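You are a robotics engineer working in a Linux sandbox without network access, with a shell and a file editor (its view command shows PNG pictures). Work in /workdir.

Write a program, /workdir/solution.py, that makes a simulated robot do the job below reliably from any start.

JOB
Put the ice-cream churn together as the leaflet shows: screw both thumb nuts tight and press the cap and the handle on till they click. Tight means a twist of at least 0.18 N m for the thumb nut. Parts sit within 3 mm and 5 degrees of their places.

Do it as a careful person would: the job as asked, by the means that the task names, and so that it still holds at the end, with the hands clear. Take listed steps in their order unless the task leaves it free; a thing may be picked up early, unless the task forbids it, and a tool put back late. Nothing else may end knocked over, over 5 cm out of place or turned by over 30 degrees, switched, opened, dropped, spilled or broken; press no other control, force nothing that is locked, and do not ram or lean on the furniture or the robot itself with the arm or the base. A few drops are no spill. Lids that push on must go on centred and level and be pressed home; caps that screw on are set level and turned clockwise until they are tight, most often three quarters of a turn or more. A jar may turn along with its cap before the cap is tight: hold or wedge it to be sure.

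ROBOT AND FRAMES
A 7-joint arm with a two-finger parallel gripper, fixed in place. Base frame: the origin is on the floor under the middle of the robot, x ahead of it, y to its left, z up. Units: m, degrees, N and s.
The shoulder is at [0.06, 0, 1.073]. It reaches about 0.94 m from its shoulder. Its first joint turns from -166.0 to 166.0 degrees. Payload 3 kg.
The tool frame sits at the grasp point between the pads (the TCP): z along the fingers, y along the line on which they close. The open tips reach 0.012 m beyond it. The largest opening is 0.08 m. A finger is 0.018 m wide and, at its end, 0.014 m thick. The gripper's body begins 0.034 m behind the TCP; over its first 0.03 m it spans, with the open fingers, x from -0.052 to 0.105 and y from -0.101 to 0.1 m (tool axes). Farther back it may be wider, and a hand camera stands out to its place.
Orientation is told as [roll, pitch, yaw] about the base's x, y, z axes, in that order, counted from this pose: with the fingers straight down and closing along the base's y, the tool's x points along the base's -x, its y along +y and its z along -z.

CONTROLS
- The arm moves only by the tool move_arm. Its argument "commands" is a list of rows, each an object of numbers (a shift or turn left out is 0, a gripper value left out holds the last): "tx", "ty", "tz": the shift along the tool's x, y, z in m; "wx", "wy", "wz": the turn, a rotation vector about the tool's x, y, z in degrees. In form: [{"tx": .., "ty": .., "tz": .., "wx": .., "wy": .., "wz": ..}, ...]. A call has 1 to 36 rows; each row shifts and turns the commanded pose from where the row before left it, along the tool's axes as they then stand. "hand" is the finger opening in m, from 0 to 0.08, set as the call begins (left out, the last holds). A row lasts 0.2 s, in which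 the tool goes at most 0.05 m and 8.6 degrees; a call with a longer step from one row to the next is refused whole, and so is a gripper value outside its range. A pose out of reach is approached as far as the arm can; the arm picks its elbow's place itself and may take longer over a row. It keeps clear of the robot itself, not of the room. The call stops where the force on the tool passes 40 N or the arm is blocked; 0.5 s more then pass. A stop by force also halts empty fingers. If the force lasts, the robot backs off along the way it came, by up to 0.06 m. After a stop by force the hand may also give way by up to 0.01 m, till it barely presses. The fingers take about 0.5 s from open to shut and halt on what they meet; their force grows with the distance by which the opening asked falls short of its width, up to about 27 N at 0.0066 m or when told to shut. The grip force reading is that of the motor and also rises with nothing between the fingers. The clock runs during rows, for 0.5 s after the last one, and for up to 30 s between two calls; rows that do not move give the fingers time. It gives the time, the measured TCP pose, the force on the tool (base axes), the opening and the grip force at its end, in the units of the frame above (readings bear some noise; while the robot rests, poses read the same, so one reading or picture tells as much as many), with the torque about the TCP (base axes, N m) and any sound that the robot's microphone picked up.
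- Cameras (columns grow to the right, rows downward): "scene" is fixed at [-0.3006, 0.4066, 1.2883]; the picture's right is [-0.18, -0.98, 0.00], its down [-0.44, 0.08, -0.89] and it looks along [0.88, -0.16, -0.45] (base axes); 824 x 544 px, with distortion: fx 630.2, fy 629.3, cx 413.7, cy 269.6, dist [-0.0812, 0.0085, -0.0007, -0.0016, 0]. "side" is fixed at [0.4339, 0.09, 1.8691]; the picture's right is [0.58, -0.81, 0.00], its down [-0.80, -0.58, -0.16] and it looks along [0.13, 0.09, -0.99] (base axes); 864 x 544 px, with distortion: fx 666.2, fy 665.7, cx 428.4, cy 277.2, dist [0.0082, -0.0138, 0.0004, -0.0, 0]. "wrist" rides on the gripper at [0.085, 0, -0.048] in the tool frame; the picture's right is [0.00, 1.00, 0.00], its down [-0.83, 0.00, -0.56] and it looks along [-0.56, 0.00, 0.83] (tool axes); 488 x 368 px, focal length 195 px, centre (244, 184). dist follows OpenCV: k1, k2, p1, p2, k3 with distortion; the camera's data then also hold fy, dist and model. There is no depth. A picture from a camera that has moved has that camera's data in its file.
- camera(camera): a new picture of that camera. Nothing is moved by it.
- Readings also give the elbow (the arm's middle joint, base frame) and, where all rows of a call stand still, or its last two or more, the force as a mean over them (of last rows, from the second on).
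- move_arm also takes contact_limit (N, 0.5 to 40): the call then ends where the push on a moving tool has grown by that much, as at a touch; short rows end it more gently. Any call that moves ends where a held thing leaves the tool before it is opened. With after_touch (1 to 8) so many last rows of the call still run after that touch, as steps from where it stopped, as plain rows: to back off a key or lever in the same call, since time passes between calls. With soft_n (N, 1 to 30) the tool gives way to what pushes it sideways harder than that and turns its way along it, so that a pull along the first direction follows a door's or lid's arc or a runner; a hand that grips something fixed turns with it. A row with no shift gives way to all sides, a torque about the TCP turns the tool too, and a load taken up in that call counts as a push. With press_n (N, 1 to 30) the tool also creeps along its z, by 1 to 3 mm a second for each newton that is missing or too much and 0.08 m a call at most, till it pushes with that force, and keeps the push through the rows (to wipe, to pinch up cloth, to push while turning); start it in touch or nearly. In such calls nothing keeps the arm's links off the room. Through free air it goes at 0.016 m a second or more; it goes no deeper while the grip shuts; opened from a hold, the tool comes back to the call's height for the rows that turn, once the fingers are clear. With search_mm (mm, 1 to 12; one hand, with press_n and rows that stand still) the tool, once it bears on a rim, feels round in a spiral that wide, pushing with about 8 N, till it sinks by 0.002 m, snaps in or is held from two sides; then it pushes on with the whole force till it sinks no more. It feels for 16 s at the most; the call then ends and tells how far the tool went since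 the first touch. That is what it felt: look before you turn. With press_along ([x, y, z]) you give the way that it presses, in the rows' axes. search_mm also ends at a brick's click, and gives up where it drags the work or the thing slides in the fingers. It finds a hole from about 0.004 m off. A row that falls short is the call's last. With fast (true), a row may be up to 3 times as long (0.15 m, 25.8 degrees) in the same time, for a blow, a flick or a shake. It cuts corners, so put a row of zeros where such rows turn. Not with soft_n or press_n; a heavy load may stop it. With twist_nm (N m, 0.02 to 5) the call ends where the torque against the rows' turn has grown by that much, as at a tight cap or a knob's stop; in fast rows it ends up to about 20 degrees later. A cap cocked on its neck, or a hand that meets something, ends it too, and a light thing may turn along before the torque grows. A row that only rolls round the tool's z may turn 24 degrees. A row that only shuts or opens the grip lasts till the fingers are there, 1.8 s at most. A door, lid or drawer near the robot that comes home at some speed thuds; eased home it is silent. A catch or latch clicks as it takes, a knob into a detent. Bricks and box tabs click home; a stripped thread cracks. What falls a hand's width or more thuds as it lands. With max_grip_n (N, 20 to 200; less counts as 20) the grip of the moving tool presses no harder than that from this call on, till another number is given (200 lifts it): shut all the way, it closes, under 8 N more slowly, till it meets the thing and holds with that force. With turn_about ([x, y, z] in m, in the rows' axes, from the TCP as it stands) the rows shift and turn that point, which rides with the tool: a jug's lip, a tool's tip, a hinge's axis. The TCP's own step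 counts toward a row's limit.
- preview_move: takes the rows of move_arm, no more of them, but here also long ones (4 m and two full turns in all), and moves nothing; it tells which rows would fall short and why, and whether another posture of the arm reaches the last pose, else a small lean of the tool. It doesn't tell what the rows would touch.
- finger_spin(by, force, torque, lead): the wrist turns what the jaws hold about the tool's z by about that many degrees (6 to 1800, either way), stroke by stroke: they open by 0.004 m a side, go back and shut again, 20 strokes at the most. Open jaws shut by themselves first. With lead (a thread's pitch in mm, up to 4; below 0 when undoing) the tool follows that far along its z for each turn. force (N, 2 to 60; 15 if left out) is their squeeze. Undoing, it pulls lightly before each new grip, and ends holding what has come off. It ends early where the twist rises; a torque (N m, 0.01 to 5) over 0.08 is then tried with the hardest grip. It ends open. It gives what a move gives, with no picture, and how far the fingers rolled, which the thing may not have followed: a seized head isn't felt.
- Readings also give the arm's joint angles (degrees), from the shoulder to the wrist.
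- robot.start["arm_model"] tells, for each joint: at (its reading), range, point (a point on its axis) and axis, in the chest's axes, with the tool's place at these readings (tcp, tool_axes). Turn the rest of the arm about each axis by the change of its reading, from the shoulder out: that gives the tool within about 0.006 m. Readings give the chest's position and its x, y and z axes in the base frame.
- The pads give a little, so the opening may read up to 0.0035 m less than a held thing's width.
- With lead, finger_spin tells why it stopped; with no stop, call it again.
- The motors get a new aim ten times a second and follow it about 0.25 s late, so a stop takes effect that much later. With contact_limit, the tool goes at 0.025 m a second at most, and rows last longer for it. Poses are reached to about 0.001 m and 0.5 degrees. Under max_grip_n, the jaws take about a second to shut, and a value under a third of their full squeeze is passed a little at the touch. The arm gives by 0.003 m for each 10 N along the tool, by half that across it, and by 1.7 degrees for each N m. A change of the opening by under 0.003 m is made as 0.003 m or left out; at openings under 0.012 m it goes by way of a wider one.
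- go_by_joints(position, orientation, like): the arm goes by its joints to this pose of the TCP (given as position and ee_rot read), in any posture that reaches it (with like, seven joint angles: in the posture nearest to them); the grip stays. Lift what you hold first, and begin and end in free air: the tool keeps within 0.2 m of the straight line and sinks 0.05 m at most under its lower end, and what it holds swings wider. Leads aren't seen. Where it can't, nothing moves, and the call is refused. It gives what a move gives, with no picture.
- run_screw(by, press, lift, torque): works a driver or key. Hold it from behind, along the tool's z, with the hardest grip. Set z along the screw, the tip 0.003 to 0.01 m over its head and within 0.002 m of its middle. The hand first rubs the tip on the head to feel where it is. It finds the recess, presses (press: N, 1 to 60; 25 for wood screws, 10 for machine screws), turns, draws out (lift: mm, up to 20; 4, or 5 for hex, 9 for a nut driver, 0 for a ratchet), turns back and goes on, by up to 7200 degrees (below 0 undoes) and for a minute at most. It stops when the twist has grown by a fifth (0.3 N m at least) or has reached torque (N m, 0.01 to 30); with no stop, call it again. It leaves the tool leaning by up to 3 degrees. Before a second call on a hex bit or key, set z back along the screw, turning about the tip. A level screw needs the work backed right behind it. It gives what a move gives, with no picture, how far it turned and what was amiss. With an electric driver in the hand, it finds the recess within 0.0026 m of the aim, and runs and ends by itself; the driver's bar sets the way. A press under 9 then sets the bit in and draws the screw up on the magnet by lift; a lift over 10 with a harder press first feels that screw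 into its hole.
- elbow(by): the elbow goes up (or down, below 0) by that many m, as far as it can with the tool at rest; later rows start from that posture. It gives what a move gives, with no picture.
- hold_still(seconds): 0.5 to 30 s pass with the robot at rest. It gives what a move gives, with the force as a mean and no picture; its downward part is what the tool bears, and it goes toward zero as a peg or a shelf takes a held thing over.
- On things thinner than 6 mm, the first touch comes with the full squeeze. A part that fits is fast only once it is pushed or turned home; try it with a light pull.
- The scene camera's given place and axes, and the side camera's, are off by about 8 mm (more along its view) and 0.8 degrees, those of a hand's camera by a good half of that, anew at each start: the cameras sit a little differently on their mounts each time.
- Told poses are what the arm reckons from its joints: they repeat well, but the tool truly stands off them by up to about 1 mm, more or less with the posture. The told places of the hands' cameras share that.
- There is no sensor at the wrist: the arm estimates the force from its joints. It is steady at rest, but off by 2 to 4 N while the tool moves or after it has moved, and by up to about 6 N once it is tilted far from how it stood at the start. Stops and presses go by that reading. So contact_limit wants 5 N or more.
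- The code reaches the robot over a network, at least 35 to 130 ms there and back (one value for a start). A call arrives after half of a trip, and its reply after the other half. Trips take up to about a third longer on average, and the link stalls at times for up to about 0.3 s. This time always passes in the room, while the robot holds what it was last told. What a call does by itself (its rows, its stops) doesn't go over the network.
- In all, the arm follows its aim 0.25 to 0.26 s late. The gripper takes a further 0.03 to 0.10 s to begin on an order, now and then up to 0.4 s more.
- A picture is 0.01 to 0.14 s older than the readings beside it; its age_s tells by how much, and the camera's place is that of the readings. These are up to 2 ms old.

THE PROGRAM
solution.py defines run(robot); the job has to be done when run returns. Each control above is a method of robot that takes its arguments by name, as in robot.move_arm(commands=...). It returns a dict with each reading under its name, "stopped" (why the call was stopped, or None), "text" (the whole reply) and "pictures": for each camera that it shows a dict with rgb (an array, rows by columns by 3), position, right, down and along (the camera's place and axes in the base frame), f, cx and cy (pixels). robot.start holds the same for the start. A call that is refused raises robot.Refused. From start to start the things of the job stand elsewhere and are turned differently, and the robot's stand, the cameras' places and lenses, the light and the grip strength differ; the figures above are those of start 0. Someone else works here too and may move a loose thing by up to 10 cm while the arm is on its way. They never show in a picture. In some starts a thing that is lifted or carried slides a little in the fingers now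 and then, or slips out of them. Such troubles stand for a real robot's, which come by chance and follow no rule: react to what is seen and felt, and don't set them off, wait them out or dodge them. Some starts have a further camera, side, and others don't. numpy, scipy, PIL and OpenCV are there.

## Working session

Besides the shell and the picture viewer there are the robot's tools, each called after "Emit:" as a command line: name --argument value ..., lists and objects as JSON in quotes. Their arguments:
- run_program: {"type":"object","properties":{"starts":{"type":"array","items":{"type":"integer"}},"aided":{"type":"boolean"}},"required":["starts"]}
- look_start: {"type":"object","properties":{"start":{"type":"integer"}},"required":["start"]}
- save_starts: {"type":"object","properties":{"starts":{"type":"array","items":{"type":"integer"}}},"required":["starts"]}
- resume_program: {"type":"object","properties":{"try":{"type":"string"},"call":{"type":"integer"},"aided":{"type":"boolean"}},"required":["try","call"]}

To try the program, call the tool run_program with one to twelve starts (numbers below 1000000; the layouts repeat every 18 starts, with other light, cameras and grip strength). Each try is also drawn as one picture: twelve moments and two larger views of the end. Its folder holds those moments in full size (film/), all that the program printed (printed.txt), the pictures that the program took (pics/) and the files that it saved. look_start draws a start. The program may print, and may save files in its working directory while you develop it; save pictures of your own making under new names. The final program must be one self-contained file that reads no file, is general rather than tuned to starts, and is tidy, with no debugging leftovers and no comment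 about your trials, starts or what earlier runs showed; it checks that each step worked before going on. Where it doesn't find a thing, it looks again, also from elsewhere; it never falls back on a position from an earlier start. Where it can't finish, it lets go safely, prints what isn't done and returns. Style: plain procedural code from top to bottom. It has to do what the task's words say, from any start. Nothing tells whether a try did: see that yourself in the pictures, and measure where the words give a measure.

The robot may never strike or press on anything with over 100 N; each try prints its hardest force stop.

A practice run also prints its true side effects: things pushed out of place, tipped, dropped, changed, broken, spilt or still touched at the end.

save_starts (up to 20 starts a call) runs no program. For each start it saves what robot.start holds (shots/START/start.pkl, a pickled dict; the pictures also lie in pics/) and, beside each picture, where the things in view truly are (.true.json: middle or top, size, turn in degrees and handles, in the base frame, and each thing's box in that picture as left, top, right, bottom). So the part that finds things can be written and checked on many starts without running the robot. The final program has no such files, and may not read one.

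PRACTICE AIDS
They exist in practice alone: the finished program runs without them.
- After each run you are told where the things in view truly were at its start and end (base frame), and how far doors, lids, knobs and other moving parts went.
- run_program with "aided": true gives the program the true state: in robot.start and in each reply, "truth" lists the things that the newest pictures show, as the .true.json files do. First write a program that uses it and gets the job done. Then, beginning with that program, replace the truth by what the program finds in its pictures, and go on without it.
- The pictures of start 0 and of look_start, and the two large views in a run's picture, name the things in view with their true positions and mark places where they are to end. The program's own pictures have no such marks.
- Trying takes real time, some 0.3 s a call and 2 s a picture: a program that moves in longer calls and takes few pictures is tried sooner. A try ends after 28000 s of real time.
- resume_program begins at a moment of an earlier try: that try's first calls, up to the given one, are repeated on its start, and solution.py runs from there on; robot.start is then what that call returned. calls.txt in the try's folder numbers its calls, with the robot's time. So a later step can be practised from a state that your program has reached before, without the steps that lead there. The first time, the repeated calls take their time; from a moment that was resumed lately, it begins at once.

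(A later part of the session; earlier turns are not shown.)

```bash
cd /workdir; cat src/g_find.py src/h_plan.py
```

```text
# ---------------------------------------------------------------- searching the bench

CELL = 3 * MM

# kind: log of red/green, blue/green and brightness against the room's, and how much each varies
COLOURS = {
    "tub": ((0.3, -0.3, -0.4), (0.08, 0.12, 0.5)),
    "can": ((-0.02, 0.03, -0.4), (0.08, 0.1, 0.7)),
    "dasher": ((-0.02, 0.02, 0), (0.1, 0.12, 0.7)),
    "lid": ((0.02, -0.12, 0.3), (0.05, 0.06, 0.3)),
    "bridge": ((-0.57, -0.26, -0.3), (0.18, 0.13, 0.6)),
    "nut": ((0.23, -0.85, -0.3), (0.12, 0.3, 0.5)),
    "bush": ((-0.02, 0.03, 0.5), (0.06, 0.07, 0.3)),
    "crank": ((1.0, -0.09, -1.0), (0.3, 0.13, 0.7)),
    "cap": ((0.18, -1.3, 0.2), (0.1, 0.35, 0.4)),
    "handle": ((0.19, -0.32, 0), (0.07, 0.12, 0.35)),
    "wide board": ((-0.1, 0.1, -0.3), (0.06, 0.06, 0.4)),
    "narrow board": ((-0.1, 0.1, -0.3), (0.06, 0.06, 0.4)),
}

# kind: the tilts that it may rest at, and the step and the range of the headings tried, in degrees
STANCES = {
    "tub": ((0,), 4, 90), "bench": ((0,), 1, 24), "leaflet": ((-36,), 3, 45),
    "wide board": ((0,), 3, 45), "narrow board": ((0,), 3, 45),
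    "can": ((0, 90), 30, 180), "lid": ((0, 12, 180), 90, 180), "dasher": ((0, 89, -89), 10, 90),
    "bridge": ((0,), 6, 90), "crank": ((0, 35, -35, 90, -90), 15, 180),
    "nut": ((0, 25, 50, 90, 130, 155, 180), 45, 180), "bush": ((0, 30, 90, 180), 45, 180),
    "cap": ((0, 30, 90, 150, 180), 45, 180), "handle": ((0, 65, 86, 105, 180), 30, 180),
}
FLAT_ON_TABLE = ("tub", "leaflet", "bench", *BOARDS)


def likeness(kind, tint):
    """From 0 to 1, how well the tints go with the kind's colour."""
    usual, spread = np.float32(COLOURS.get(kind, ((0, 0, 0), (np.inf,) * 3)))
    return np.exp(-0.5 * (((tint - ROOM["tint"] - usual) / spread) ** 2 @ np.ones(3, np.float32)))


def edge_pixels(view, mask):
    """Pixels on edges, the direction of the edge and its clearness."""
    smooth = cv2.GaussianBlur(view["lab"], (0, 0), 0.7)
    slope = (cv2.Sobel(smooth, cv2.CV_32F, 1, 0) + 1j * cv2.Sobel(smooth, cv2.CV_32F, 0, 1)) / 8
    slope = np.sqrt((slope ** 2).sum(2))
    edges = cv2.Canny(np.int16(slope.real * 50), np.int16(slope.imag * 50), 70, 110, L2gradient=True)
    rows, columns = np.nonzero((edges > 0) & mask)
    slope = slope[rows, columns]
    return np.c_[columns, rows], unit(np.c_[-slope.imag, slope.real]), abs(slope) / (abs(slope) + 3)


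def open_pixels(view, sought):
    """The pixels that look down on the bench and show none of the things found so far."""
    size = view["free"].shape
    pixels = np.argwhere(np.ones((size[0] // 4, size[1] // 4)))[:, ::-1] * 4
    steep = np.uint8(rays(view, pixels)[:, 2] < -0.45).reshape(size[0] // 4, -1)
    mask = cv2.resize(steep, size[::-1]) & view["free"]
    for name in set(WORLD) - {sought, *BOARDS, *HELD}:
        points = cloud_of(name)
        points = points[(points - view["T"][:3, 3]) @ view["T"][:3, 2] > 0.02]
        if len(points):
            cv2.fillConvexPoly(mask, cv2.convexHull(np.int32(project(view, points))), 0)
    return mask > 0


def chart(views, frame, half_size, sought):
    """Maps of what the views show at a height over the table: edges, and a kind's colour."""
    corner = frame @ pose(p=[-half_size[0], -half_size[1], 0])
    size = tuple(int(2 * half / CELL) for half in half_size)
    masks = [open_pixels(view, sought) for view in views]
    edges = [edge_pixels(view, mask) for view, mask in zip(views, masks)]
    likes = [likeness(kind_of(sought), view["tints"]) * mask for view, mask in zip(views, masks)]

    def cell_to_pixel(view, height):
        lens = np.array([[view["f"], 0, view["centre"][0]], [0, view["f"], view["centre"][1]], [0, 0, 1]])
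        T = inv(view["T"]) @ shifted(corner, height * UP)
        return lens @ T[:3, [0, 1, 3]] * [CELL, CELL, 1]

    def laid_flat(images, height):
        return sum(cv2.warpPerspective(np.float32(image), cell_to_pixel(view, height), size,
                                       flags=cv2.INTER_LINEAR | cv2.WARP_INVERSE_MAP)
                   for view, image in zip(views, images))

    @cache
    def edge_map(height):
        """Level edges as two parts of their doubled direction, and upright edges."""
        level, upright = np.zeros(size[::-1], complex), np.zeros(size[::-1])
        for view, (pixels, along, clear) in zip(views, edges):
            to_cell = inv(cell_to_pixel(view, height)).T
            ends = [np.c_[p, np.ones(len(p))] @ to_cell for p in (pixels, pixels + along)]
            a, b = (end[:, :2] / end[:, 2:] for end in ends)
            ok = (a >= 0).all(1) & (a < np.array(size) - 1).all(1)
            cells, way = tuple(np.int32(a[ok] + 0.5).T[::-1]), (b - a)[ok] @ [1, 1j]
            outward = unit(a[ok] - apply(inv(corner), view["T"][:3, 3])[:2] / CELL) @ [1, 1j]
            np.add.at(level, cells, clear[ok] * way ** 2 / abs(way))
            np.add.at(upright, cells, clear[ok] * ((way / outward) ** 2 / abs(way)).real)
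        field = 3 * cv2.GaussianBlur(np.dstack([level.real, level.imag, upright]), (0, 0), 1.2)
        return cv2.split(np.float32(field / (laid_flat(masks, height)[..., None] + [0.5, 0.5, 6])))

    @cache
    def colour_map(height):
        return laid_flat(likes, height) / (laid_flat(masks, height) + 0.5)

    return dict(corner=corner, edge_map=edge_map, colour_map=colour_map, views=views)


def resting(kind, R, spot=(0, 0, 0)):
    """The pose of a part turned by R that rests with its middle over the spot."""
    part = SHAPES[kind]
    return pose(R, spot - (R @ part["middle"]) * [1, 1, 0] - UP * (part["cloud"] @ R[2]).min())


def add_shifted(total, image, shift, weight):
    """total[cell] += weight * image[cell + shift]"""
    dx, dy = np.int32(np.round(shift[:2] / CELL))
    rows, columns = total.shape
    if abs(dx) < columns and abs(dy) < rows:
        total[max(0, -dy):rows - max(0, dy), max(0, -dx):columns - max(0, dx)] += (
            np.float32(weight) * image[max(0, dy):rows - max(0, -dy), max(0, dx):columns - max(0, -dx)])


def match_map(maps, kind, T, lift):
    """For each cell, how well the part would fit there when turned as T."""
    if kind == "dasher" and T[2, 2] > 0.9:
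        return np.mean([maps["edge_map"](step * 0.008)[2] for step in range(6, 23, 2)], 0)
    part, eye = SHAPES[kind], apply(T, SHAPES[kind]["middle"]) + [0.01, 0.02, 1]
    points, directions = contour(part["solids"], apply(inv(T), eye), part["size"] / 14)
    points, ways = apply(T, points), directions @ T[:3, :3].T
    ok = (abs(ways[:, 2]) < 0.9) & ~hidden(kind, T, points, eye)
    total = np.zeros_like(maps["edge_map"](0)[0])
    for point, way in zip(points[ok], unit(ways[ok, :2]) @ [1, 1j]):
        real, imaginary, _ = maps["edge_map"](round((point[2] + lift) / 0.008) * 0.008)
        add_shifted(total, real, point, (way ** 2).real / ok.sum())
        add_shifted(total, imaginary, point, (way ** 2).imag / ok.sum())
    if kind not in COLOURS:
        return total
    top = apply(T, surface(part["solids"], part["size"] / 9))
    top = top[~hidden(kind, T, top, eye) & (top[:, 2] > 0.9 * np.median(top[:, 2]))]
    top = top[::len(top) // 30 + 1]
    colour = np.zeros_like(total)
    for point in top:
        add_shifted(colour, maps["colour_map"](round(np.median(top[:, 2]) + lift, 2)), point, 1 / len(top))
    return np.maximum(total + 0.1, 0) * colour


def candidates(maps, kind, turns, count, allowed):
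    """The likeliest poses of the kind among the given turns of it, at the allowed spots."""
    size = maps["edge_map"](0)[0].shape
    cells = np.argwhere(np.ones(size))[:, ::-1] * CELL
    spots = apply(maps["corner"], np.c_[cells, np.zeros(len(cells))])
    lifts = (floor_under(spots) - ROOM["table"]).reshape(size).round(3) * (kind not in FLAT_ON_TABLE)
    poses = [resting(kind, R) for R in turns]
    matches = np.array([sum(match_map(maps, kind, T, lift) * (lifts == lift) for lift in np.unique(lifts))
                        for T in poses])
    best, found = matches.max(0) * allowed(spots).reshape(size), []
    while len(found) < count and best.max() > 0:
        row, column = np.unravel_index(best.argmax(), size)
        T = poses[matches[:, row, column].argmax()]
        found.append(maps["corner"] @ shifted(T, [column * CELL, row * CELL, lifts[row, column]]))
        cv2.circle(best, (int(column), int(row)), 7, -1, -1)
    return found


def stances(kind):
    """Turns that cover the ways in which a thing of this kind may stand, lean or lie."""
    tilts, step, limit = STANCES[kind]
    yaws = ROOM["right"] + np.arange(-limit, limit, step)
    if not SHAPES[kind]["round"]:
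        return [about(UP, yaw) @ about(X, tilt) for tilt in tilts for yaw in yaws]
    return [about(UP, yaw) @ about(Y, tilt) for tilt in tilts for yaw in (yaws if tilt % 180 else [0])]


def shown(view, kind, T, others):
    """The points of the part's surface that the view shows, and their share of its near side."""
    cloud, eye = SHAPES[kind]["cloud"], view["T"][:3, 3]
    points = apply(T, cloud[::len(cloud) // 150 + 1])
    points = points[~hidden(kind, T, points, eye)]
    ok = in_sight(view, project(view, points))
    for other, where in others:
        ok[ok] = ~hidden(other, where, points[ok], eye)
    return points[ok], ok.sum() / max(len(ok), 1)


def best_views(views, kind, T, others, count=5):
    """The views that show the part best."""
    middle = apply(T, SHAPES[kind]["middle"])
    worth = [shown(view, kind, T, others)[1] / norm(view["T"][:3, 3] - middle) for view in views]
    return [views[i] for i in np.argsort(worth)[::-1][:count] if worth[i] > 0.3 * max(worth)]


def tints_at(view, points):
    pixels = project(view, points)
    columns, rows = np.int32(pixels[in_sight(view, pixels)] + 0.5).T
    return view["tints"][rows, columns]


def plausibility(kind, T, views, others):
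    """From 0 to 1: the part has its colour, its bore is dark and it rests on the floor."""
    likes, bright_bores = [0.0], []
    for view in views:
        tints = tints_at(view, shown(view, kind, T, others)[0])
        likes += list(likeness(kind, tints))
        mouth = tints_at(view, T[None, :3, 3])
        if kind in ("cap", "handle") and len(tints) and len(mouth):
            if angle(view["T"][:3, 3] - T[:3, 3], -T[:3, 2]) < 70:
                bright_bores.append(mouth[0, 2] > np.median(tints[:, 2]) - 0.1)
    cloud = apply(T, SHAPES[kind]["cloud"][::3])
    sunk = (floor_under(cloud, -4 * MM) - cloud[:, 2]).max() * (kind not in FLAT_ON_TABLE)
    afloat = (cloud[:, 2] - floor_under(cloud, 4 * MM)).min()
    return (np.mean(likes) ** 0.3 * (0.75 if bright_bores and all(bright_bores) else 1)
            * np.interp(sunk, [1.5 * MM, 8 * MM], [1, 0.5]) * np.interp(afloat, [2 * MM, 4 * MM], [1, 0.85]))


def best_fit(kind, guesses, views, others, freedom=ANY_WAY):
    """Fit from every guess, going on with the better ones only: (pose, score) of the best."""
    for spans, kept in (((5,), 12), ((4, 2.5), 4), ((2.5, 1.5, 1.5, 1.5), 1)):
        fits = [fit(kind, T, views, spans, freedom, others) for T in guesses]
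        fits = [(T, float(score * plausibility(kind, T, views, others))) for T, score in fits]
        fits = sorted(fits, key=lambda f: -f[1])[:kept]
        guesses = [T for T, _ in fits]
    return fits[0]


def post_score(T, views):
    """How green the views are where a tub at T has its posts."""
    spots = apply(T, lattice([-STUD_X, 0, 0.08], [STUD_X, 0, 0.14], 0.01))
    spots = spots[norm((spots - T[:3, 3])[:, :2], axis=1) > 0.097]
    return sum(likeness("bridge", tints_at(view, spots)).sum() for view in views)


def guesses_at(kind, T, views):
    """The poses that a thing seen roughly at T may have."""
    if kind == "tub":
        T = fit(kind, T, views, (14, 10, 6, 4), SLIDING)[0]
    spot = apply(T, SHAPES[kind]["middle"])
    spot[2] = ROOM["table"] if kind in FLAT_ON_TABLE else floor_under(spot[None])[0]
    guesses = [resting(kind, R, spot) for R in stances(kind)]
    if kind == "tub":
        return sorted(guesses, key=lambda guess: post_score(guess, views))[-6:]
    if SHAPES[kind]["round"] or kind == "dasher":
        return guesses
    return [guess for guess in guesses
            if abs(wrap(heading(guess[:3, 0]) - heading(T[:3, 0]), 180)) < 1.1 * STANCES[kind][1]]


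def may_lie_at(name, spots):
    """Which of the spots are on the bench and not taken by something else."""
    ok = np.ones(len(spots), bool)
    if "bench" in ROOM:
        ok = (abs(apply(inv(ROOM["bench"]), spots)[:, :2]) < SHAPES["bench"]["high"][:2] + 0.01).all(1)
    for other in set(WORLD) - {name, *HELD}:
        if name in BOARDS or other not in BOARDS and name != "bench":
            outline = cv2.convexHull(np.int32(cloud_of(other)[:, :2] / MM))[:, 0] * MM
            sides = np.roll(outline, -1, 0) - outline
            inward = np.c_[-sides[:, 1], sides[:, 0]]
            close = norm((spots - middle_of(other))[:, :2], axis=1) < SHAPES[kind_of(other)]["size"]
            ok[close] &= (spots[close, :2] @ inward.T < (outline * inward).sum(1)).any(1)
    return ok


def recognise(name, T, views):
    """The (pose, score) of the named thing, seen roughly at T, whichever way it lies."""
    kind, others = kind_of(name), neighbours(name, T)
    views = best_views(views, kind, T, others)
    if not views:
        return T, 0.0
    freedom = SLIDING if kind in FLAT_ON_TABLE else ANY_WAY
    guesses = guesses_at(kind, T, views) + [T] * (kind != "tub")
    T, score = best_fit(kind, guesses, views, others, freedom)
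    if SHAPES[kind]["round"] and (kind != "can" or abs(T[2, 2]) < 0.7):
        ends = np.linspace(0.6, 1.5, 7) * SHAPES[kind]["high"][2]
        flipped = [T @ pose(about(X, 180), end * UP) for end in ends]
        T, score = max((T, score), best_fit(kind, flipped, views, others), key=lambda f: f[1])
    return T, score


def search(name, views, centre, reach, count=5):
    """Look for the named thing in the views, round the centre; gives the best (pose, score)."""
    kind = kind_of(name)
    span = reach + SHAPES[kind]["size"] / 2
    maps = chart(views, pose(p=[*centre[:2], ROOM["table"]]), (span, span), name)
    turns = [R for R in stances(kind) if not 0.1 < abs(R[2, 2]) < 0.99 or kind == "leaflet"]

    def allowed(spots):
        return (norm((spots - centre)[:, :2], axis=1) < reach) & may_lie_at(name, spots)

    groups = [turns[:1], [R for R in turns if R[2, 2] < 0.9]] if kind == "dasher" else [turns]
    finds = [recognise(name, T, views)
             for group in groups for T in candidates(maps, kind, group, count, allowed)]
    if not finds:
        return None, 0.0
    return recognise(name, max(finds, key=lambda find: find[1])[0], views)


# ---------------------------------------------------------------- choosing how to hold a part

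# kind: (spots to take it by as x, y, z and the width there, rolls round its axis,
#        the steepest slant to its axis for fitting it), mm and degrees
GRIPS = {
    "can": ([(0, 46.7, 104, 3)], (0, 180), 40),
    "dasher": ([(0, 0, 169.5, 7.8), (0, 0, 110, 11.8)], (0, 90, 180, 270), 30),
    "lid": ([(0, 0, 22, 31.8)], (0,), 60),
    "bridge": ([(x, 0, 7, 37.6) for x in (-20, 20, -35, 35, -50, 50)], (0, 180), 40),
    "nut": ([(0, 0, 10.7, 27.6)], (0,), 50),
    "bush": ([(0, 0, 16, 28)], (0,), 45),
    "crank": ([(0, 0, 11, 23.6)], (0, 180), 45),
    "cap": ([(0, 0, 8, 19.2)], (0,), 75),
    "handle": ([(0, 0, 35, 26)], (0,), 75),
}
SKEWS = {"crank": (-24, -12, 12, 24), "bridge": (-40, -30, -15, 15, 30, 40)}
APPROACH = 0.05
CLEAR = 0.03
LEAST_GAP = 1.2 * MM


def levelled(T):
    """A round part's pose, spun so that its y axis is level."""
    y = np.cross(UP, T[:3, 2]) if angle(T[:3, 2], UP) % 180 > 0.01 else Y
    return pose(np.c_[np.cross(unit(y), T[:3, 2]), unit(y), T[:3, 2]], T[:3, 3])


def spun(T, degrees):
    return T @ pose(about(UP, degrees))


def grip_options(name, steepest, step=15, skews=(0,)):
    """(cost, form of the grip, tool pose to take the part, tool pose in its frame), cheapest first.

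    Round parts are tried from a side every step degrees.
    A grip with a skew meets the part's faces at an angle and turns the part as it shuts.
    """
    kind, options = kind_of(name), []
    spots, rolls = GRIPS[kind][:2]
    sides = [WORLD[name]]
    if SHAPES[kind]["round"]:
        sides = [spun(levelled(WORLD[name]), spin) for spin in range(0, 360, step)]
    for T, roll, skew, slant in product(sides, rolls, skews, range(-steepest, steepest + 1, 5)):
        axes, twist = hand_axes(roll, slant), about(X if kind == "crank" else UP, skew)
        R = T[:3, :3] @ twist @ axes
        sideways, lean = abs(angle(R[:, 1], UP) - 90), angle(R[:, 2], -UP)
        if sideways > 25 or lean > 56:
            continue
        for spot, (dx, dz) in product(spots, lattice([-6, 0], [6, 9], 3)):
            lever = norm((T[:3, :3] @ (np.array(spot[:3]) - SHAPES[kind]["middle"] / MM))[:2])
            cost = (abs(slant) / 15 + (lean / 40) ** 2 + sideways / 15 + lever / 40
                    + (dx ** 2 + (dz - 3) ** 2) / 40 + abs(skew) / 8)
            at, hold = np.array(spot[:3]) * MM, pose(axes) @ pose(p=[-dx * MM, 0, -dz * MM])
            form = spot, roll, slant, dx, dz
            options.append((cost, form, T @ pose(twist, at) @ hold, shifted(hold, at)))
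    return sorted(options, key=lambda option: option[0])


def opening_cost(tool, width, points, with_part):
    """The widest opening with which the hand gets in and out at the tool pose: (cost, opening)."""
    if hand_gap(tool, width, points, FINGER_BOXES) < LEAST_GAP:
        return None
    way = between(tool, back(tool, APPROACH), 0.015)
    for cost, play in ((0, 16), (0.4, 10), (1.5, 6), (1.5, 28), (1.5, 42)):
        opening = width + play * MM
        gap = hand_gap(tool, opening, points)
        if gap > LEAST_GAP and all(hand_gap(T, opening, with_part) > LEAST_GAP for T in way):
            return cost + max(0, 3 - gap / MM) / 3, opening
    return None


def hold_rater(name, where, rise):
    """A function that rates a tool pose for taking or leaving the part there: (cost, opening)."""
    far, efforts = obstacles(name), {}
    points = near(far, where[:3, 3], 0.33)
    with_part = np.vstack([points, cloud_of(name, where)])

    def effort(tool):
        key = (*tool[:3, :2].round(2).flat, *(tool[:3, 3] / 0.02).round())
        if key not in efforts:
            efforts[key] = fits_arm(tool, far)
        return np.inf if efforts[key] is None else efforts[key]

    def rate(tool, width):
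        room, top = opening_cost(tool, width, points, with_part), shifted(tool, rise * UP)
        if not room or effort(tool) == np.inf:
            return np.inf, None
        if any(hand_gap(T, width, points) < LEAST_GAP for T in between(tool, top, 0.02)):
            return np.inf, None
        tight = max(0, 1 - hand_gap(tool, room[1], points, FINGER_BOXES) / 0.01)
        return room[0] + 2 * tight + max(map(effort, (tool, top, back(tool, APPROACH)))), room[1]

    return rate


def plan_move(name, options, lift, choices, rise):
    """How to take the part and leave it at a pose of the first of the choices that allows it.

    It is lifted straight up by lift, and lowered from rise over the goal. Gives None if none does.
    """
    rate_taking, plan, least = hold_rater(name, WORLD[name], lift), None, np.inf
    taking = cache(lambda index, width: rate_taking(options[index][2], width))
    for goals in choices:
        rate_leaving, leaving, patience = hold_rater(name, goals[0], rise), {}, 60
        for index, (cost, form, take, grip) in enumerate(options):
            if cost + 0.3 >= least or patience == 0:
                break
            if form in leaving and cost + min(rating[0] for rating in leaving[form]) >= least:
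                continue
            width = form[0][3] * MM
            take_cost, opening = taking(index, width)
            patience -= plan is not None
            if cost + take_cost >= least:
                continue
            if form not in leaving:
                leaving[form] = [rate_leaving(goal @ grip, width) for goal in goals]
            for goal, (leave_cost, release) in zip(goals, leaving[form]):
                rolling = abs(roll_for(goal @ grip) - roll_for(take)) / 360
                if cost + take_cost + leave_cost + rolling < least:
                    least = cost + take_cost + leave_cost + rolling
                    plan = dict(take=take, opening=opening, width=width, grip=inv(grip), lift=lift,
                                goal=goal, rise=rise, release=release)
                    plan["cost"] = least  #D
        if plan:
            break
    return plan


def free_spot(name):
    """A spot with room all round it, off the boards' edges and within easy reach."""
    inner = SHAPES["bench"]["high"] - (0.06 + SHAPES[kind_of(name)]["size"] / 2) * (X + Y)
    spots = apply(ROOM["bench"], lattice(-inner, inner, 0.02))
    spots[:, 2] = floor_under(spots)
    room = cdist(spots, obstacles(name, *BOARDS)[::5]).min(1)
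    edge = cdist(spots, np.vstack([cloud_of(board)[::3] for board in BOARDS])).min(1)
    reach = norm((spots - ARM["point"][0])[:, :2], axis=1)
    worth = np.minimum(room, 0.17) + 1.5 * np.minimum(edge, 0.06) - 0.3 * abs(reach - 0.53)
    return spots[np.argmax(worth - 0.1 * norm(spots - ROOM["middle"], axis=1))]


def dasher_stand():
    return WORLD["narrow board"] @ pose(p=SHAPES["narrow board"]["foot"])


def open_places(name):
    """Choices of poses in the open for the part: upright, or else on its side for a second turn."""
    kind, spot, points = kind_of(name), free_spot(name), obstacles(name)
    yaws, tilts = range(0, 360, 45), [0, 8, -8, 16, -16]
    if kind == "dasher":
        tilts = [89, -89]
    elif angle(WORLD[name][:3, 2], UP) > 45:
        tilts += [90, -90, 100, -100, 110, -110]
    axis = X if kind == "dasher" else Y
    choices = [[resting(kind, about(UP, yaw) @ about(axis, tilt), spot) for yaw in yaws]
               for tilt in tilts]
    choices = [[T for T in goals if part_gap(name, shifted(T, 4 * MM * UP), points) > 3 * MM]
               for goals in choices]
    if kind == "dasher":
        choices.insert(0, [spun(dasher_stand(), yaw) for yaw in yaws])
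    return [goals for goals in choices if goals]


def plan_restanding(name, lift):
    """How to put the part down in the open, or None."""
    choices, skews = open_places(name), SKEWS.get(kind_of(name), (0,))
    return (plan_move(name, grip_options(name, 180), lift, choices, CLEAR)
            or plan_move(name, grip_options(name, 180, 5, skews), lift, choices, CLEAR))


def plan_setting_down(name):
    """(goal, rise, opening) for leaving the part in the open as it sits in the hand, or None."""
    for goals in open_places(name):
        rate = hold_rater(name, goals[0], CLEAR)
        ratings = [rate(goal @ inv(HELD[name]), NOW["width"]) for goal in goals]
        best = np.argmin([cost for cost, _ in ratings])
        if ratings[best][1]:
            return goals[best], CLEAR, ratings[best][1]
    return None


def upright_hand(point, width, name, yaws=range(0, 360, 15)):
    """The easiest pose with the fingers straight down at the point, on the named part."""
    points, options = obstacles(name), []
    for yaw in yaws:
        tool = pose(hand_axes(yaw), point)
        effort = fits_arm(tool, points)
        if effort is not None and hand_gap(tool, width, points) > LEAST_GAP:
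            options.append((effort + abs(posture(tool)[6] - ARM["range"][6].mean()) / 100, yaw))
    if not options:
        raise Trouble("the hand can't get at the %s" % name)
    return pose(hand_axes(min(options)[1]), point)
```

```bash
cd /workdir; cat src/i_look.py src/j_steps.py
```

```text
# ---------------------------------------------------------------- finding and measuring the things

HIGH = 1.15
LOOSE = ("can", "lid", "bridge", "crank", "handle", "cap", "nut 1", "nut 2", "bush")
FITTED = []
FOUND = 0.24

# where the hand looks from, in the tub's frame: x, y, z, yaw from straight ahead and lean
BENCH_SPOTS = ((0.3, -0.12, 0.31, 0, 5), (0.24, -0.02, 0.31, -90, 5), (0, -0.12, 0.33, 0, 10),
               (-0.3, -0.12, 0.31, 0, 5), (-0.24, -0.02, 0.31, 90, 5))
TUB_SPOTS = ((-0.09, -0.06, 0.27, -55, -22), (0, -0.02, 0.29, -90, 0), (0.07, 0, 0.27, -60, 25),
             (0, -0.02, 0.29, -45, 0), (0, -0.02, 0.29, 0, 0), (0.09, -0.06, 0.27, 55, -22),
             (0, -0.02, 0.29, 45, 0), (-0.07, 0, 0.27, 60, 25), (0, -0.02, 0.29, 90, 0),
             (0, -0.02, 0.29, 160, 0))
SPARE_SPOTS = ((0.35, -0.05, 0.27, 60, 0), (0.2, -0.16, 0.27, -40, 0), (0.17, 0.02, 0.29, 30, 0),
               (-0.17, 0.02, 0.29, -30, 0), (-0.15, -0.16, 0.27, 40, 0), (-0.35, -0.05, 0.27, -60, 0))


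def glance(robot, T):
    """A list with the view from a high pose; empty where the arm can't get there."""
    joints = posture(T)
    return [snap(robot)] if joints is not None and by_joints(robot, T, joints) else []


def glances(robot, spots):
    """Views from the spots, which lie higher than anything near them."""
    tub, views = WORLD["tub"], []
    go(robot, shifted(NOW["tool"], UP * max(tub[2, 3] + 0.29 - NOW["tool"][2, 3], 0)))
    for x, y, z, yaw, lean in spots:
        axes = hand_axes(heading(tub[:3, 1]) + yaw, lean)
        views += glance(robot, pose(axes, apply(tub, [x, y, z])))
    return views


def usual_tint(views):
    return np.median([np.median(view["tints"][view["free"]], 0) for view in views], 0)


def spot_tub(robot):
    """Find the tub roughly, starting where the scene camera points."""
    scene, shoulder = robot.start["pictures"]["scene"], ARM["point"][0] * [1, 1, 0]
    eye, along = np.array(scene["position"]), np.array(scene["along"])
    aim = eye + along * (ROOM["table"] - eye[2]) / along[2]
    go(robot, shifted(NOW["tool"], UP * (HIGH - NOW["tool"][2, 3])))
    for aside in (0, 25, -25, 50, -50):
        yaw = bearing(aim) + aside
        ahead = about(UP, yaw) @ X
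        views = glance(robot, pose(hand_axes(yaw), shoulder + 0.4 * ahead + HIGH * UP))
        if views:
            ROOM.update(right=yaw - 90, tint=usual_tint(views))
            T, score = search("tub", views, shoulder + 0.6 * ahead, 0.4, 3)
            log("first look", score, T)  #D
            if score > 0.15:
                ROOM["right"] = bearing(T[:3, 3]) - 90
                return recognise("tub", T, views)[0]
    raise Trouble("the tub was not found")


def calibrate(robot):
    """Measure the camera's mount and the tub; gives the views of the whole bench."""
    for _ in range(3):
        WORLD["tub"] = spot_tub(robot)
        wide, close = glances(robot, BENCH_SPOTS), glances(robot, TUB_SPOTS)
        views = wide + close
        ROOM["tint"] = usual_tint(views)
        matches = mount_from_features(views, matched_features(views))
        views = [mounted(view) for view in views]
        T = fit("tub", recognise("tub", WORLD["tub"], close)[0], close, freedom=UPRIGHT)[0]
        T, score = fit("tub", mount_from_tub(close, T), close, (1.5,), UPRIGHT)
        log("calibrated", matches, score, T, MOUNT["error"][:3, 3], name="tub", T=T)  #D
        if matches > 100 and score > 0.3:
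            WORLD["tub"] = T
            ROOM.update(table=T[2, 3], middle=T[:3, 3], right=heading(T[:3, 0]), sharpness=score)
            return [mounted(view) for view in views]
        del WORLD["tub"]
    raise Trouble("the tub could not be measured")


def survey(robot):
    """Find the bench and everything on it."""
    views, spare = calibrate(robot), list(SPARE_SPOTS)

    def find(name, ahead, reach, count, least):
        centre = apply(WORLD["tub"], ahead * Y)
        T, score = search(name, views, centre, reach, count)
        if score < least and spare:
            views.extend(glances(robot, spare))
            spare.clear()
            T, score = search(name, views, centre, reach, count)
        if T is None:
            raise Trouble("the %s was not found" % name)
        log("survey", score, name=name, T=T)  #D
        return T

    ROOM["bench"] = bench = find("bench", 0, 0.25, 2, 0.05)
    half = SHAPES["bench"]["high"]
    ROOM["walls"] = [(apply(bench, half * side), -bench[:3, :3] @ side) for side in (X, Y)]
    WORLD["leaflet"] = find("leaflet", 0.3, 0.15, 2, 0.05)
    for name in BOARDS:
        WORLD[name] = find(name, 0, 0.45, 2, 0.1)
    T = dasher_stand()
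    guesses = [spun(T, yaw) for yaw in range(-90, 90, 10)]
    WORLD["dasher"] = best_fit("dasher", guesses, best_views(views, "dasher", T, []), [], SLIDING)[0]
    for name in LOOSE:
        WORLD[name] = find(name, 0, 0.6, 3 if SHAPES[kind_of(name)]["size"] > 0.08 else 6, FOUND)


def close_views(robot, name, count, views=()):
    """The given views and that many more of the named thing, each from a new side."""
    views = list(views)
    for _ in range(count):
        distance = 0.04 + 0.45 * SHAPES[kind_of(name)]["size"]
        views.append(look_at(robot, middle_of(name), distance, views, name))
    return views


def find_again(robot, name):
    """Search the whole bench for a part that is not where it was."""
    views = []
    for spots in (BENCH_SPOTS + TUB_SPOTS[1::3], SPARE_SPOTS):
        views += glances(robot, spots)
        T, score = search(name, views, WORLD["tub"][:3, 3], 0.6, 6)
        log("find again", score, name=name, T=T)  #D
        if score > FOUND:
            return T
    raise Trouble("the %s was not found" % name)


def move_churn(T):
    """Set the tub's pose, and move what is in it along."""
    change = T @ inv(WORLD["tub"])
    for name in [name for name in WORLD if name not in HELD and in_churn(name)] + ["tub"]:
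        WORLD[name] = change @ WORLD[name]


def in_churn(name):
    x, y, z = apply(inv(WORLD["tub"]), middle_of(name))
    return name != "tub" and np.hypot(x, y) < 0.115 and z > 0.04 and z - SHAPES[kind_of(name)]["middle"][2] > 0.012


def fit_tub(views, spans=(6, 4, 2.5, 1.5, 1.5)):
    others = [(kind_of(name), WORLD[name]) for name in WORLD if name not in HELD and in_churn(name)]
    others += [(kind_of(name), NOW["tool"] @ grip) for name, grip in HELD.items()]
    return fit("tub", WORLD["tub"], views, spans, SLIDING, others)


def follow_tub(robot, views):
    """Bring the tub's pose up to date; tells whether it still stood where the views looked."""
    T, score = fit_tub(views)
    log("tub", score, name="tub", T=T)  #D
    if score > 0.6 * ROOM["sharpness"]:
        move_churn(T)
        return True
    views = glances(robot, TUB_SPOTS[::2])
    rest = {name: WORLD.pop(name) for name in list(WORLD) if name not in HELD and in_churn(name)}
    T, score = search("tub", views, WORLD["tub"][:3, 3], 0.15, 2)
    WORLD.update(rest)
    log("tub again", score, name="tub", T=T)  #D
    if score < 0.1:
        raise Trouble("the tub was not found again")
    move_churn(T)
    return False


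def fit_in_churn(name, views):
    """The (pose, score) of a part that was put into the churn."""
    kind, T, freedom = kind_of(name), WORLD[name], ANY_WAY
    if kind == "dasher":
        arm = SHAPES[kind]["middle"]
        freedom = np.array([[*np.cross(axis, arm), *axis] for axis in np.eye(3)] + [[0, 0, 1, 0, 0, 0]])
    fits = [fit(kind, shifted(T, z * MM * UP), views, (4, 2.5, 1.5, 1.5), freedom, neighbours(name, T))
            for z in (0, 4, 8, -4, -8)]
    return max(fits, key=lambda f: f[1])


def measure(robot, name):
    """Look closely at the named part, wherever it has got to, and set its pose."""
    for _ in range(5):
        if name not in WORLD:
            WORLD[name] = find_again(robot, name)
        aim = middle_of(name)
        views = close_views(robot, name, 3)
        if name == "tub":
            if follow_tub(robot, views):
                return
            continue
        if not in_churn(name):
            T, score = recognise(name, WORLD[name], views)
        elif follow_tub(robot, views):
            T, score = fit_in_churn(name, views)
        else:
            continue
        log("measured", score, name=name, T=T)  #D
        if score > FOUND:
            WORLD[name] = T
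            if norm(middle_of(name) - aim) < 0.02:
                return
            continue
        del WORLD[name]
        T, score = search(name, views[1:], aim, 0.14)
        log("searched", score, name=name, T=T)  #D
        if score > FOUND:
            WORLD[name] = T
    raise Trouble("the %s could not be measured" % name)


# ---------------------------------------------------------------- moving a part

def still_held():
    return NOW["width"] > 1.5 * MM


def follow_grip(name, view):
    """See whether the held part has slid down or swung between the pads, and note how it sits."""
    if not still_held():
        raise Trouble("it slipped out of the fingers")
    kind, tool, grip = kind_of(name), view["tool"], HELD[name]
    axis, others = tool[:3, 1], neighbours(name, tool @ grip)
    down = unit(np.cross(axis, np.cross(axis, UP)))
    arm = tool[:3, :3] @ apply(grip, SHAPES[kind]["middle"])
    freedom, swings = np.array([[*down, 0, 0, 0]]), (0,)
    if abs(np.cross(arm, down) @ axis) > 8 * MM:
        freedom, swings = np.vstack([freedom, [*np.cross(axis, arm), *axis]]), (0, 8, -8, 16, -16)
    options = []
    for slide, swung in product(np.arange(0, min(SHAPES[kind]["high"][2] / 2, 0.016), 3 * MM), swings):
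        guess = shifted(tool @ pose(about(Y, swung)) @ grip, slide * down)
        T, score = fit(kind, guess, [view], (3, 2, 1.5), freedom, others, down)
        change = inv(tool) @ T @ inv(grip)
        slid, swung = tool[:3, :3] @ change[:3, 3] @ down, angle(change[:3, 2], UP)
        slipped = slid > 1.3 * MM or swung > 2.5
        options.append((score - 5 * abs(slid) - 0.006 * swung - 0.02 * slipped, score, slipped, T))
    _, score, slipped, T = max(options, key=lambda option: option[0])
    change = inv(tool) @ T @ inv(grip)  #D
    log("  in hand %.2f slid %.1f swung %.1f" % (score, tool[:3, :3] @ change[:3, 3] @ down * 1000, np.degrees(rotvec_of(change[:3, :3])[1])), "w%.1f" % (NOW["width"] * 1000), "believed", versus(name, tool @ grip))  #D
    if score < 0.12:
        raise Trouble("it is not seen in the fingers")
    if slipped:
        HELD[name] = inv(tool) @ T
        log("  SLIPPED")  #D
    return slipped


def refit_grip(name, view):
    """Find how a part sits in the hand after the shutting fingers have turned it."""
    T = view["tool"] @ HELD[name]
    fits = [fit(kind_of(name), T @ pose(p=shift * MM * X), [view], (10, 6, 4, 2.5, 1.5))
            for shift in (-12, -6, 0, 6, 12)]
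    HELD[name] = inv(view["tool"]) @ max(fits, key=lambda f: f[1])[0]
    log("  refit", [round(f[1], 2) for f in fits], versus(name, view["tool"] @ HELD[name]))  #D


def pick(robot, name, plan):
    """Take the part as planned and lift it."""
    kind, take, lying = kind_of(name), plan["take"], WORLD[name]
    set_hand(robot, plan["opening"])
    travel(robot, back(take, APPROACH))
    T, score = fit(kind, lying, [snap(robot)], (2.5, 1.5), SLIDING, neighbours(name, lying))
    log("  before", score, T[:3, 3] - WORLD[name][:3, 3])  #D
    if score < 0.2 or norm((T - lying)[:3, 3]) > 2 * MM:
        raise Trouble("it is no longer where it was")
    go(robot, back(take, 0.03), 0.005, contact_limit=8)
    go(robot, take, 0.002, contact_limit=8)
    set_hand(robot, 0.0)
    miss = (inv(take) @ NOW["tool"])[:3, 3]
    log("  shut", miss, state())  #D
    taken = still_held() and abs(NOW["width"] - plan["width"]) < 3 * MM
    if taken and in_churn(name):
        taken = move(robot, shifted(NOW["tool"], 6 * MM * UP), MM, contact_limit=10)
    if not taken:
        set_hand(robot, plan["opening"])
        raise Trouble("it could not be taken")
    HELD[name], WORLD[name] = shifted(plan["grip"], -miss * [1, 0, 1]), take @ plan["grip"]
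    go(robot, shifted(take, 0.015 * UP), 0.003)
    go(robot, shifted(take, plan["lift"] * UP), 0.008)
    view = snap(robot)
    if kind in SKEWS and angle(lying[:3, 1], WORLD[name][:3, 1]) > 5:
        refit_grip(name, view)
    follow_grip(name, view)


def lower(robot, name, goal, slack):
    """Feed the held part down until it bears; where it catches, try a little to each side."""
    nudges = [pose(p=p) for p in [(0, 0, 0), *circle(0.8 * MM, 0, 5), *circle(1.6 * MM, 0, 8)]]
    if name == "crank":
        nudges[1:1] = [pose(about(UP, twist)) for twist in (5, -5, 10, -10)]

    def height():
        return (NOW["tool"] @ HELD[name] - goal)[2, 3]

    for count, nudge in enumerate(nudges):
        if count:
            free = height() + 3 * MM
            go(robot, shifted(NOW["tool"], 3 * MM * UP))
            go(robot, shifted(goal @ nudge @ inv(HELD[name]), free * UP))
        move(robot, shifted(goal @ nudge @ inv(HELD[name]), -7 * MM * UP), MM, contact_limit=6)
        log("  lowered", count, (NOW["tool"] @ HELD[name] - goal)[:3, 3], state())  #D
        if height() > slack or not still_held():
            follow_grip(name, snap(robot))
        if height() < -6 * MM:
            raise Trouble("nothing was felt under it")
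        if height() < slack:
            return
    if name not in ("can", "dasher") or height() > 0.02:
        raise Trouble("it did not go home")


def release(robot, name, opening):
    WORLD[name] = NOW["tool"] @ HELD.pop(name)
    set_hand(robot, opening)
    go(robot, back(NOW["tool"], 0.015), 0.003)
    go(robot, back(NOW["tool"], APPROACH - 0.015), 0.01)


def deliver(robot, name, goal, rise, opening):
    """Carry the held part over its goal, lower it and let it go."""
    over = shifted(goal, rise * UP)
    into_churn = goal[2, 3] > ROOM["table"] + 0.012 and norm((goal - WORLD["tub"])[:2, 3]) < 0.11
    travel(robot, over @ inv(HELD[name]))
    for _ in range(3):
        go(robot, over @ inv(HELD[name]))
        view = snap(robot)
        if not follow_grip(name, view):
            break
    if into_churn:
        T, score = fit_tub([view], (3, 2, 1.5))
        log("  hover tub", score, T[:3, 3] - WORLD["tub"][:3, 3], versus("tub", WORLD["tub"]))  #D
        if score < 0.15 or norm((T - WORLD["tub"])[:3, 3]) > 2 * MM:
            raise Trouble("the tub is no longer where it was")
    lower(robot, name, goal, (SEATS[name][4] if into_churn else 6 if name == "dasher" else 20) * MM)
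    release(robot, name, opening)


def carry(robot, name, plan):
    """Move the part as planned; one that can't be left at its goal is set down in the open."""
    try:
        pick(robot, name, plan)
        deliver(robot, name, plan["goal"], plan["rise"], plan["release"])
    except Trouble as trouble:
        log("  carry:", trouble, state())  #D
        if name in HELD and still_held():
            off = (NOW["tool"] @ HELD[name] - plan["goal"])[:3, 3]
            if norm(off[:2]) < 0.01 and off[2] < plan["rise"]:
                go(robot, shifted(NOW["tool"], (plan["rise"] - off[2]) * UP), 0.003)
            returning = WORLD[name], plan["lift"], plan["opening"]
            deliver(robot, name, *(plan_setting_down(name) or returning))
        raise


def let_go(robot):
    """Set down what the hand still holds, and draw back; a part that fell is to be sought anew."""
    for name in list(HELD):
        if still_held():
            floor = shifted(NOW["tool"], (ROOM["table"] - NOW["tool"][2, 3]) * UP)
            move(robot, floor, 2 * MM, contact_limit=6)
            set_hand(robot, min(NOW["width"] + 0.012, 0.08))
            WORLD[name] = NOW["tool"] @ HELD.pop(name)
        elif norm((NOW["tool"] @ HELD.pop(name) - seat_of(name))[:2, 3]) < 0.012:
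            WORLD[name] = seat_of(name)
        else:
            del WORLD[name]
    move(robot, back(NOW["tool"], 0.03), 0.005, contact_limit=8)


# ---------------------------------------------------------------- the assembly

# name: (the part it is centred on, x and z of its place on the tub, the height it is lowered from,
#        the height under which it has entered), mm
SEATS = {
    "can": ("tub", 0, 14, 110, 4),
    "dasher": ("can", 0, 18, 120, 8),
    "lid": ("can", 0, 118.5, 95, 4.5),
    "bridge": ("tub", 0, 151.9, 62, 8),
    "nut 1": ("tub", 98, 164, 20, 3),
    "nut 2": ("tub", -98, 164, 20, 3),
    "bush": ("bridge", 0, 153.8, 60, 4),
    "crank": ("bush", 0, 175.3, 38, 7),
    "cap": ("bush", 0, 194.5, 20, 4.5),
    "handle": ("crank", 61, 185, 30, 8),
}
THREAD = 7 * MM
FAST = set()


def top_of(name):
    return apply(WORLD[name], SHAPES[kind_of(name)]["high"] * UP)


def askew(name):
    """By how many degrees the part is turned from the line of the bridge."""
    return wrap(heading(WORLD[name][:3, 0]) - heading(WORLD["tub"][:3, 0]), 180)


def seat_of(name):
    """The pose that the part is to end in."""
    base, x, z = SEATS[name][:3]
    if name == "handle":
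        return WORLD[base] @ pose(p=[PIN_X, 0, 10 * MM])
    T = WORLD["tub"] @ pose(about(UP, askew("dasher") if name == "crank" else 0), [x * MM, 0, z * MM])
    return shifted(T, (top_of(base) - top_of("tub")) * [1, 1, 0])


def height_over_seat(name):
    """How far the part stands over its place; infinite if it is beside it, tilted or turned."""
    kind, T, seat = kind_of(name), WORLD[name], seat_of(name)
    off = T[:3, 3] - seat[:3, 3]
    if kind != "crank":
        off = middle_of(name) - apply(seat, SHAPES[kind]["middle"])
    yaw = wrap(heading(T[:3, 0]) - heading(seat[:3, 0]), 180 if kind == "bridge" else 360)
    log("  off seat", name, off, angle(T[:3, 2], seat[:3, 2]), float(yaw))  #D
    turned = abs(yaw) > {"dasher": 3, "bridge": 3, "crank": 25}.get(kind, 360)
    tilted = angle(T[:3, 2], seat[:3, 2]) > (3 if SHAPES[kind]["size"] > 0.1 else 6)
    return np.inf if norm(off[:2]) > 3 * MM or tilted or turned else off[2]


def loose_near(name):
    """The parts still to be fitted that lie close to the named one, nearest first."""
    gaps = {other: norm(cloud_of(other) - middle_of(name), axis=1).min()
            for other in SEATS if other != name and other not in FITTED}
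    return [other for other in sorted(gaps, key=gaps.get) if gaps[other] < 0.15]


def make_room(robot, name):
    """Set aside the nearest loose part that can be taken."""
    for other in loose_near(name):
        measure(robot, other)
        plan = plan_restanding(other, 0.04)
        if plan:
            log("plan", other, "aside", desc(plan["take"]), "->", desc(plan["goal"]))  #D
            return carry(robot, other, plan)
    raise Trouble("it can't be taken where it lies")


def fetch(robot, name):
    """Bring the part to its place, or first stand it where a grip for that can be had."""
    kind, seat, rise = kind_of(name), seat_of(name), SEATS[name][3] * MM
    if kind == "nut":
        seat = shifted(seat, THREAD * UP)
    lift = max(seat[2, 3] + rise - WORLD[name][2, 3], 0.02) if in_churn(name) else 0.04
    spins = range(0, 360, 30) if SHAPES[kind]["round"] else (0, 180) if kind == "bridge" else (0,)
    options = grip_options(name, GRIPS[kind][2])
    plan = plan_move(name, options, lift, [[spun(seat, spin) for spin in spins]], rise)
    if not plan: log("restanding")  #D
    plan = plan or plan_restanding(name, lift)
    if not plan:
        return make_room(robot, name)
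    log("plan", name, round(float(plan["cost"]), 1), desc(plan["take"]), "->", desc(plan["goal"] @ inv(plan["grip"])), plan["grip"][:3, 3], "goal tilt %.0f" % angle(plan["goal"][:3, 2], UP))  #D
    FAST.discard(name)
    HEARD.clear()
    carry(robot, name, plan)


def screw_down(robot, name):
    """Turn the nut until it is tight; one that was tight too early is first undone a little."""
    tool = upright_hand(top_of(name) - MM * UP, 0.042, name)
    lowest = seat_of(name)[2, 3] + 14.5 * MM
    set_hand(robot, 0.042)
    travel(robot, back(tool, 0.03))
    go(robot, tool, 0.002, contact_limit=8)
    if name in FAST:
        FAST.discard(name)
        note(robot.finger_spin(by=-360, force=60, lead=-1.25))
    for _ in range(6):
        reply = note(robot.finger_spin(by=720, force=60, torque=0.3, lead=1.25))
        log("  spun", reply["fingers rolled"], NOW["tool"][:3, 3] - seat_of(name)[:3, 3], state()[:90])  #D
        if "torque asked for" in (reply["stopped"] or ""):
            FAST.add(name)
            break
        if NOW["tool"][2, 3] < lowest:
            go(robot, shifted(NOW["tool"], (lowest + MM - NOW["tool"][2, 3]) * UP))
    WORLD[name] = seat_of(name)
    go(robot, back(NOW["tool"], 0.04), 0.008)


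def clicked():
    return any("snap" in sound or "click" in sound for sound in HEARD)


def press_home(robot, name):
    """Push on the part with the shut fingertips until it clicks."""
    tool = upright_hand(top_of(name) + 0.014 * UP, 0.0, name)
    set_hand(robot, 0.0)
    travel(robot, back(tool, 0.02))
    go(robot, tool, 0.004, contact_limit=8)
    for force in (10, 15, 20, 25, 30):
        note(robot.move_arm(commands=[{}] * 10, press_n=force))
        log("  pressed", force, NOW["tool"][:3, 3] - tool[:3, 3], state())  #D
        if clicked():
            FAST.add(name)
            break
    go(robot, back(tool, 0.03), 0.005)


def straighten_crank(robot):
    """Where the crank has got turned from the line of the bridge, set it back by its hub."""
    for _ in range(3):
        measure(robot, "crank")
        log("  crank askew", float(askew("crank")))  #D
        if abs(askew("crank")) < 2.5:
            return
        hub = apply(WORLD["crank"], 15 * MM * UP)
        sides = heading(WORLD["crank"][:3, 0]), heading(-WORLD["crank"][:3, 0])
        tool = upright_hand(hub, 0.04, "crank", sides)
        set_hand(robot, 0.04)
        travel(robot, back(tool, APPROACH))
        go(robot, tool, 0.002, contact_limit=8)
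        set_hand(robot, 0.0)
        go(robot, tool @ pose(about(UP, askew("crank"))), degrees=2)
        change = NOW["tool"] @ inv(tool)
        for name in {"crank", "handle"} & set(FITTED):
            WORLD[name] = change @ WORLD[name]
        set_hand(robot, 0.04)
        go(robot, back(NOW["tool"], APPROACH), 0.005)
        set_hand(robot, 0.08)


def install(robot, name):
    """Look at the part and do what is still missing, until it sits fast at its place."""
    fasten = {"nut": screw_down, "cap": press_home, "handle": press_home}.get(kind_of(name))
    troubles = 0
    for _ in range(14):
        try:
            set_hand(robot, 0.08)
            for lost in set(SEATS) - set(WORLD) - {name}:
                measure(robot, lost)
            if troubles > 1 and name in WORLD:
                for other in loose_near(name):
                    measure(robot, other)
            measure(robot, name)
            if troubles and not in_churn(name):
                measure(robot, SEATS[name][0])
            height = height_over_seat(name)
            if height < 2 * MM and (name in FAST or not fasten):
                return
            if fasten and height < THREAD + 3 * MM:
                fasten(robot, name)
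            else:
                fetch(robot, name)
            troubles = 0
        except (Trouble, robot.Refused) as trouble:
            print("%s: %s; trying again" % (name, trouble))
            log("TROUBLE", state())  #D
            troubles += 1
            let_go(robot)
    raise Trouble("the %s could not be fitted" % name)


def run(robot):
    learn_arm(robot.start)
    try:
        survey(robot)
        save("survey")  #D
        assemble(robot)
        print("The churn is put together.")
    except (Trouble, robot.Refused) as trouble:
        missing = [name for name in SEATS if name not in FITTED] or ["the last check of the crank"]
        print("Stopped: %s. Not done: %s." % (trouble, ", ".join(missing)))
    move(robot, shifted(NOW["tool"], 0.05 * UP), 0.01, contact_limit=8)


def assemble(robot):
    for name in SEATS:
        if name in FITTED: continue  #D
        install(robot, name)
        FITTED.append(name)
        if name in ("cap", "handle"):
            straighten_crank(robot)
        save(name)  #D
```

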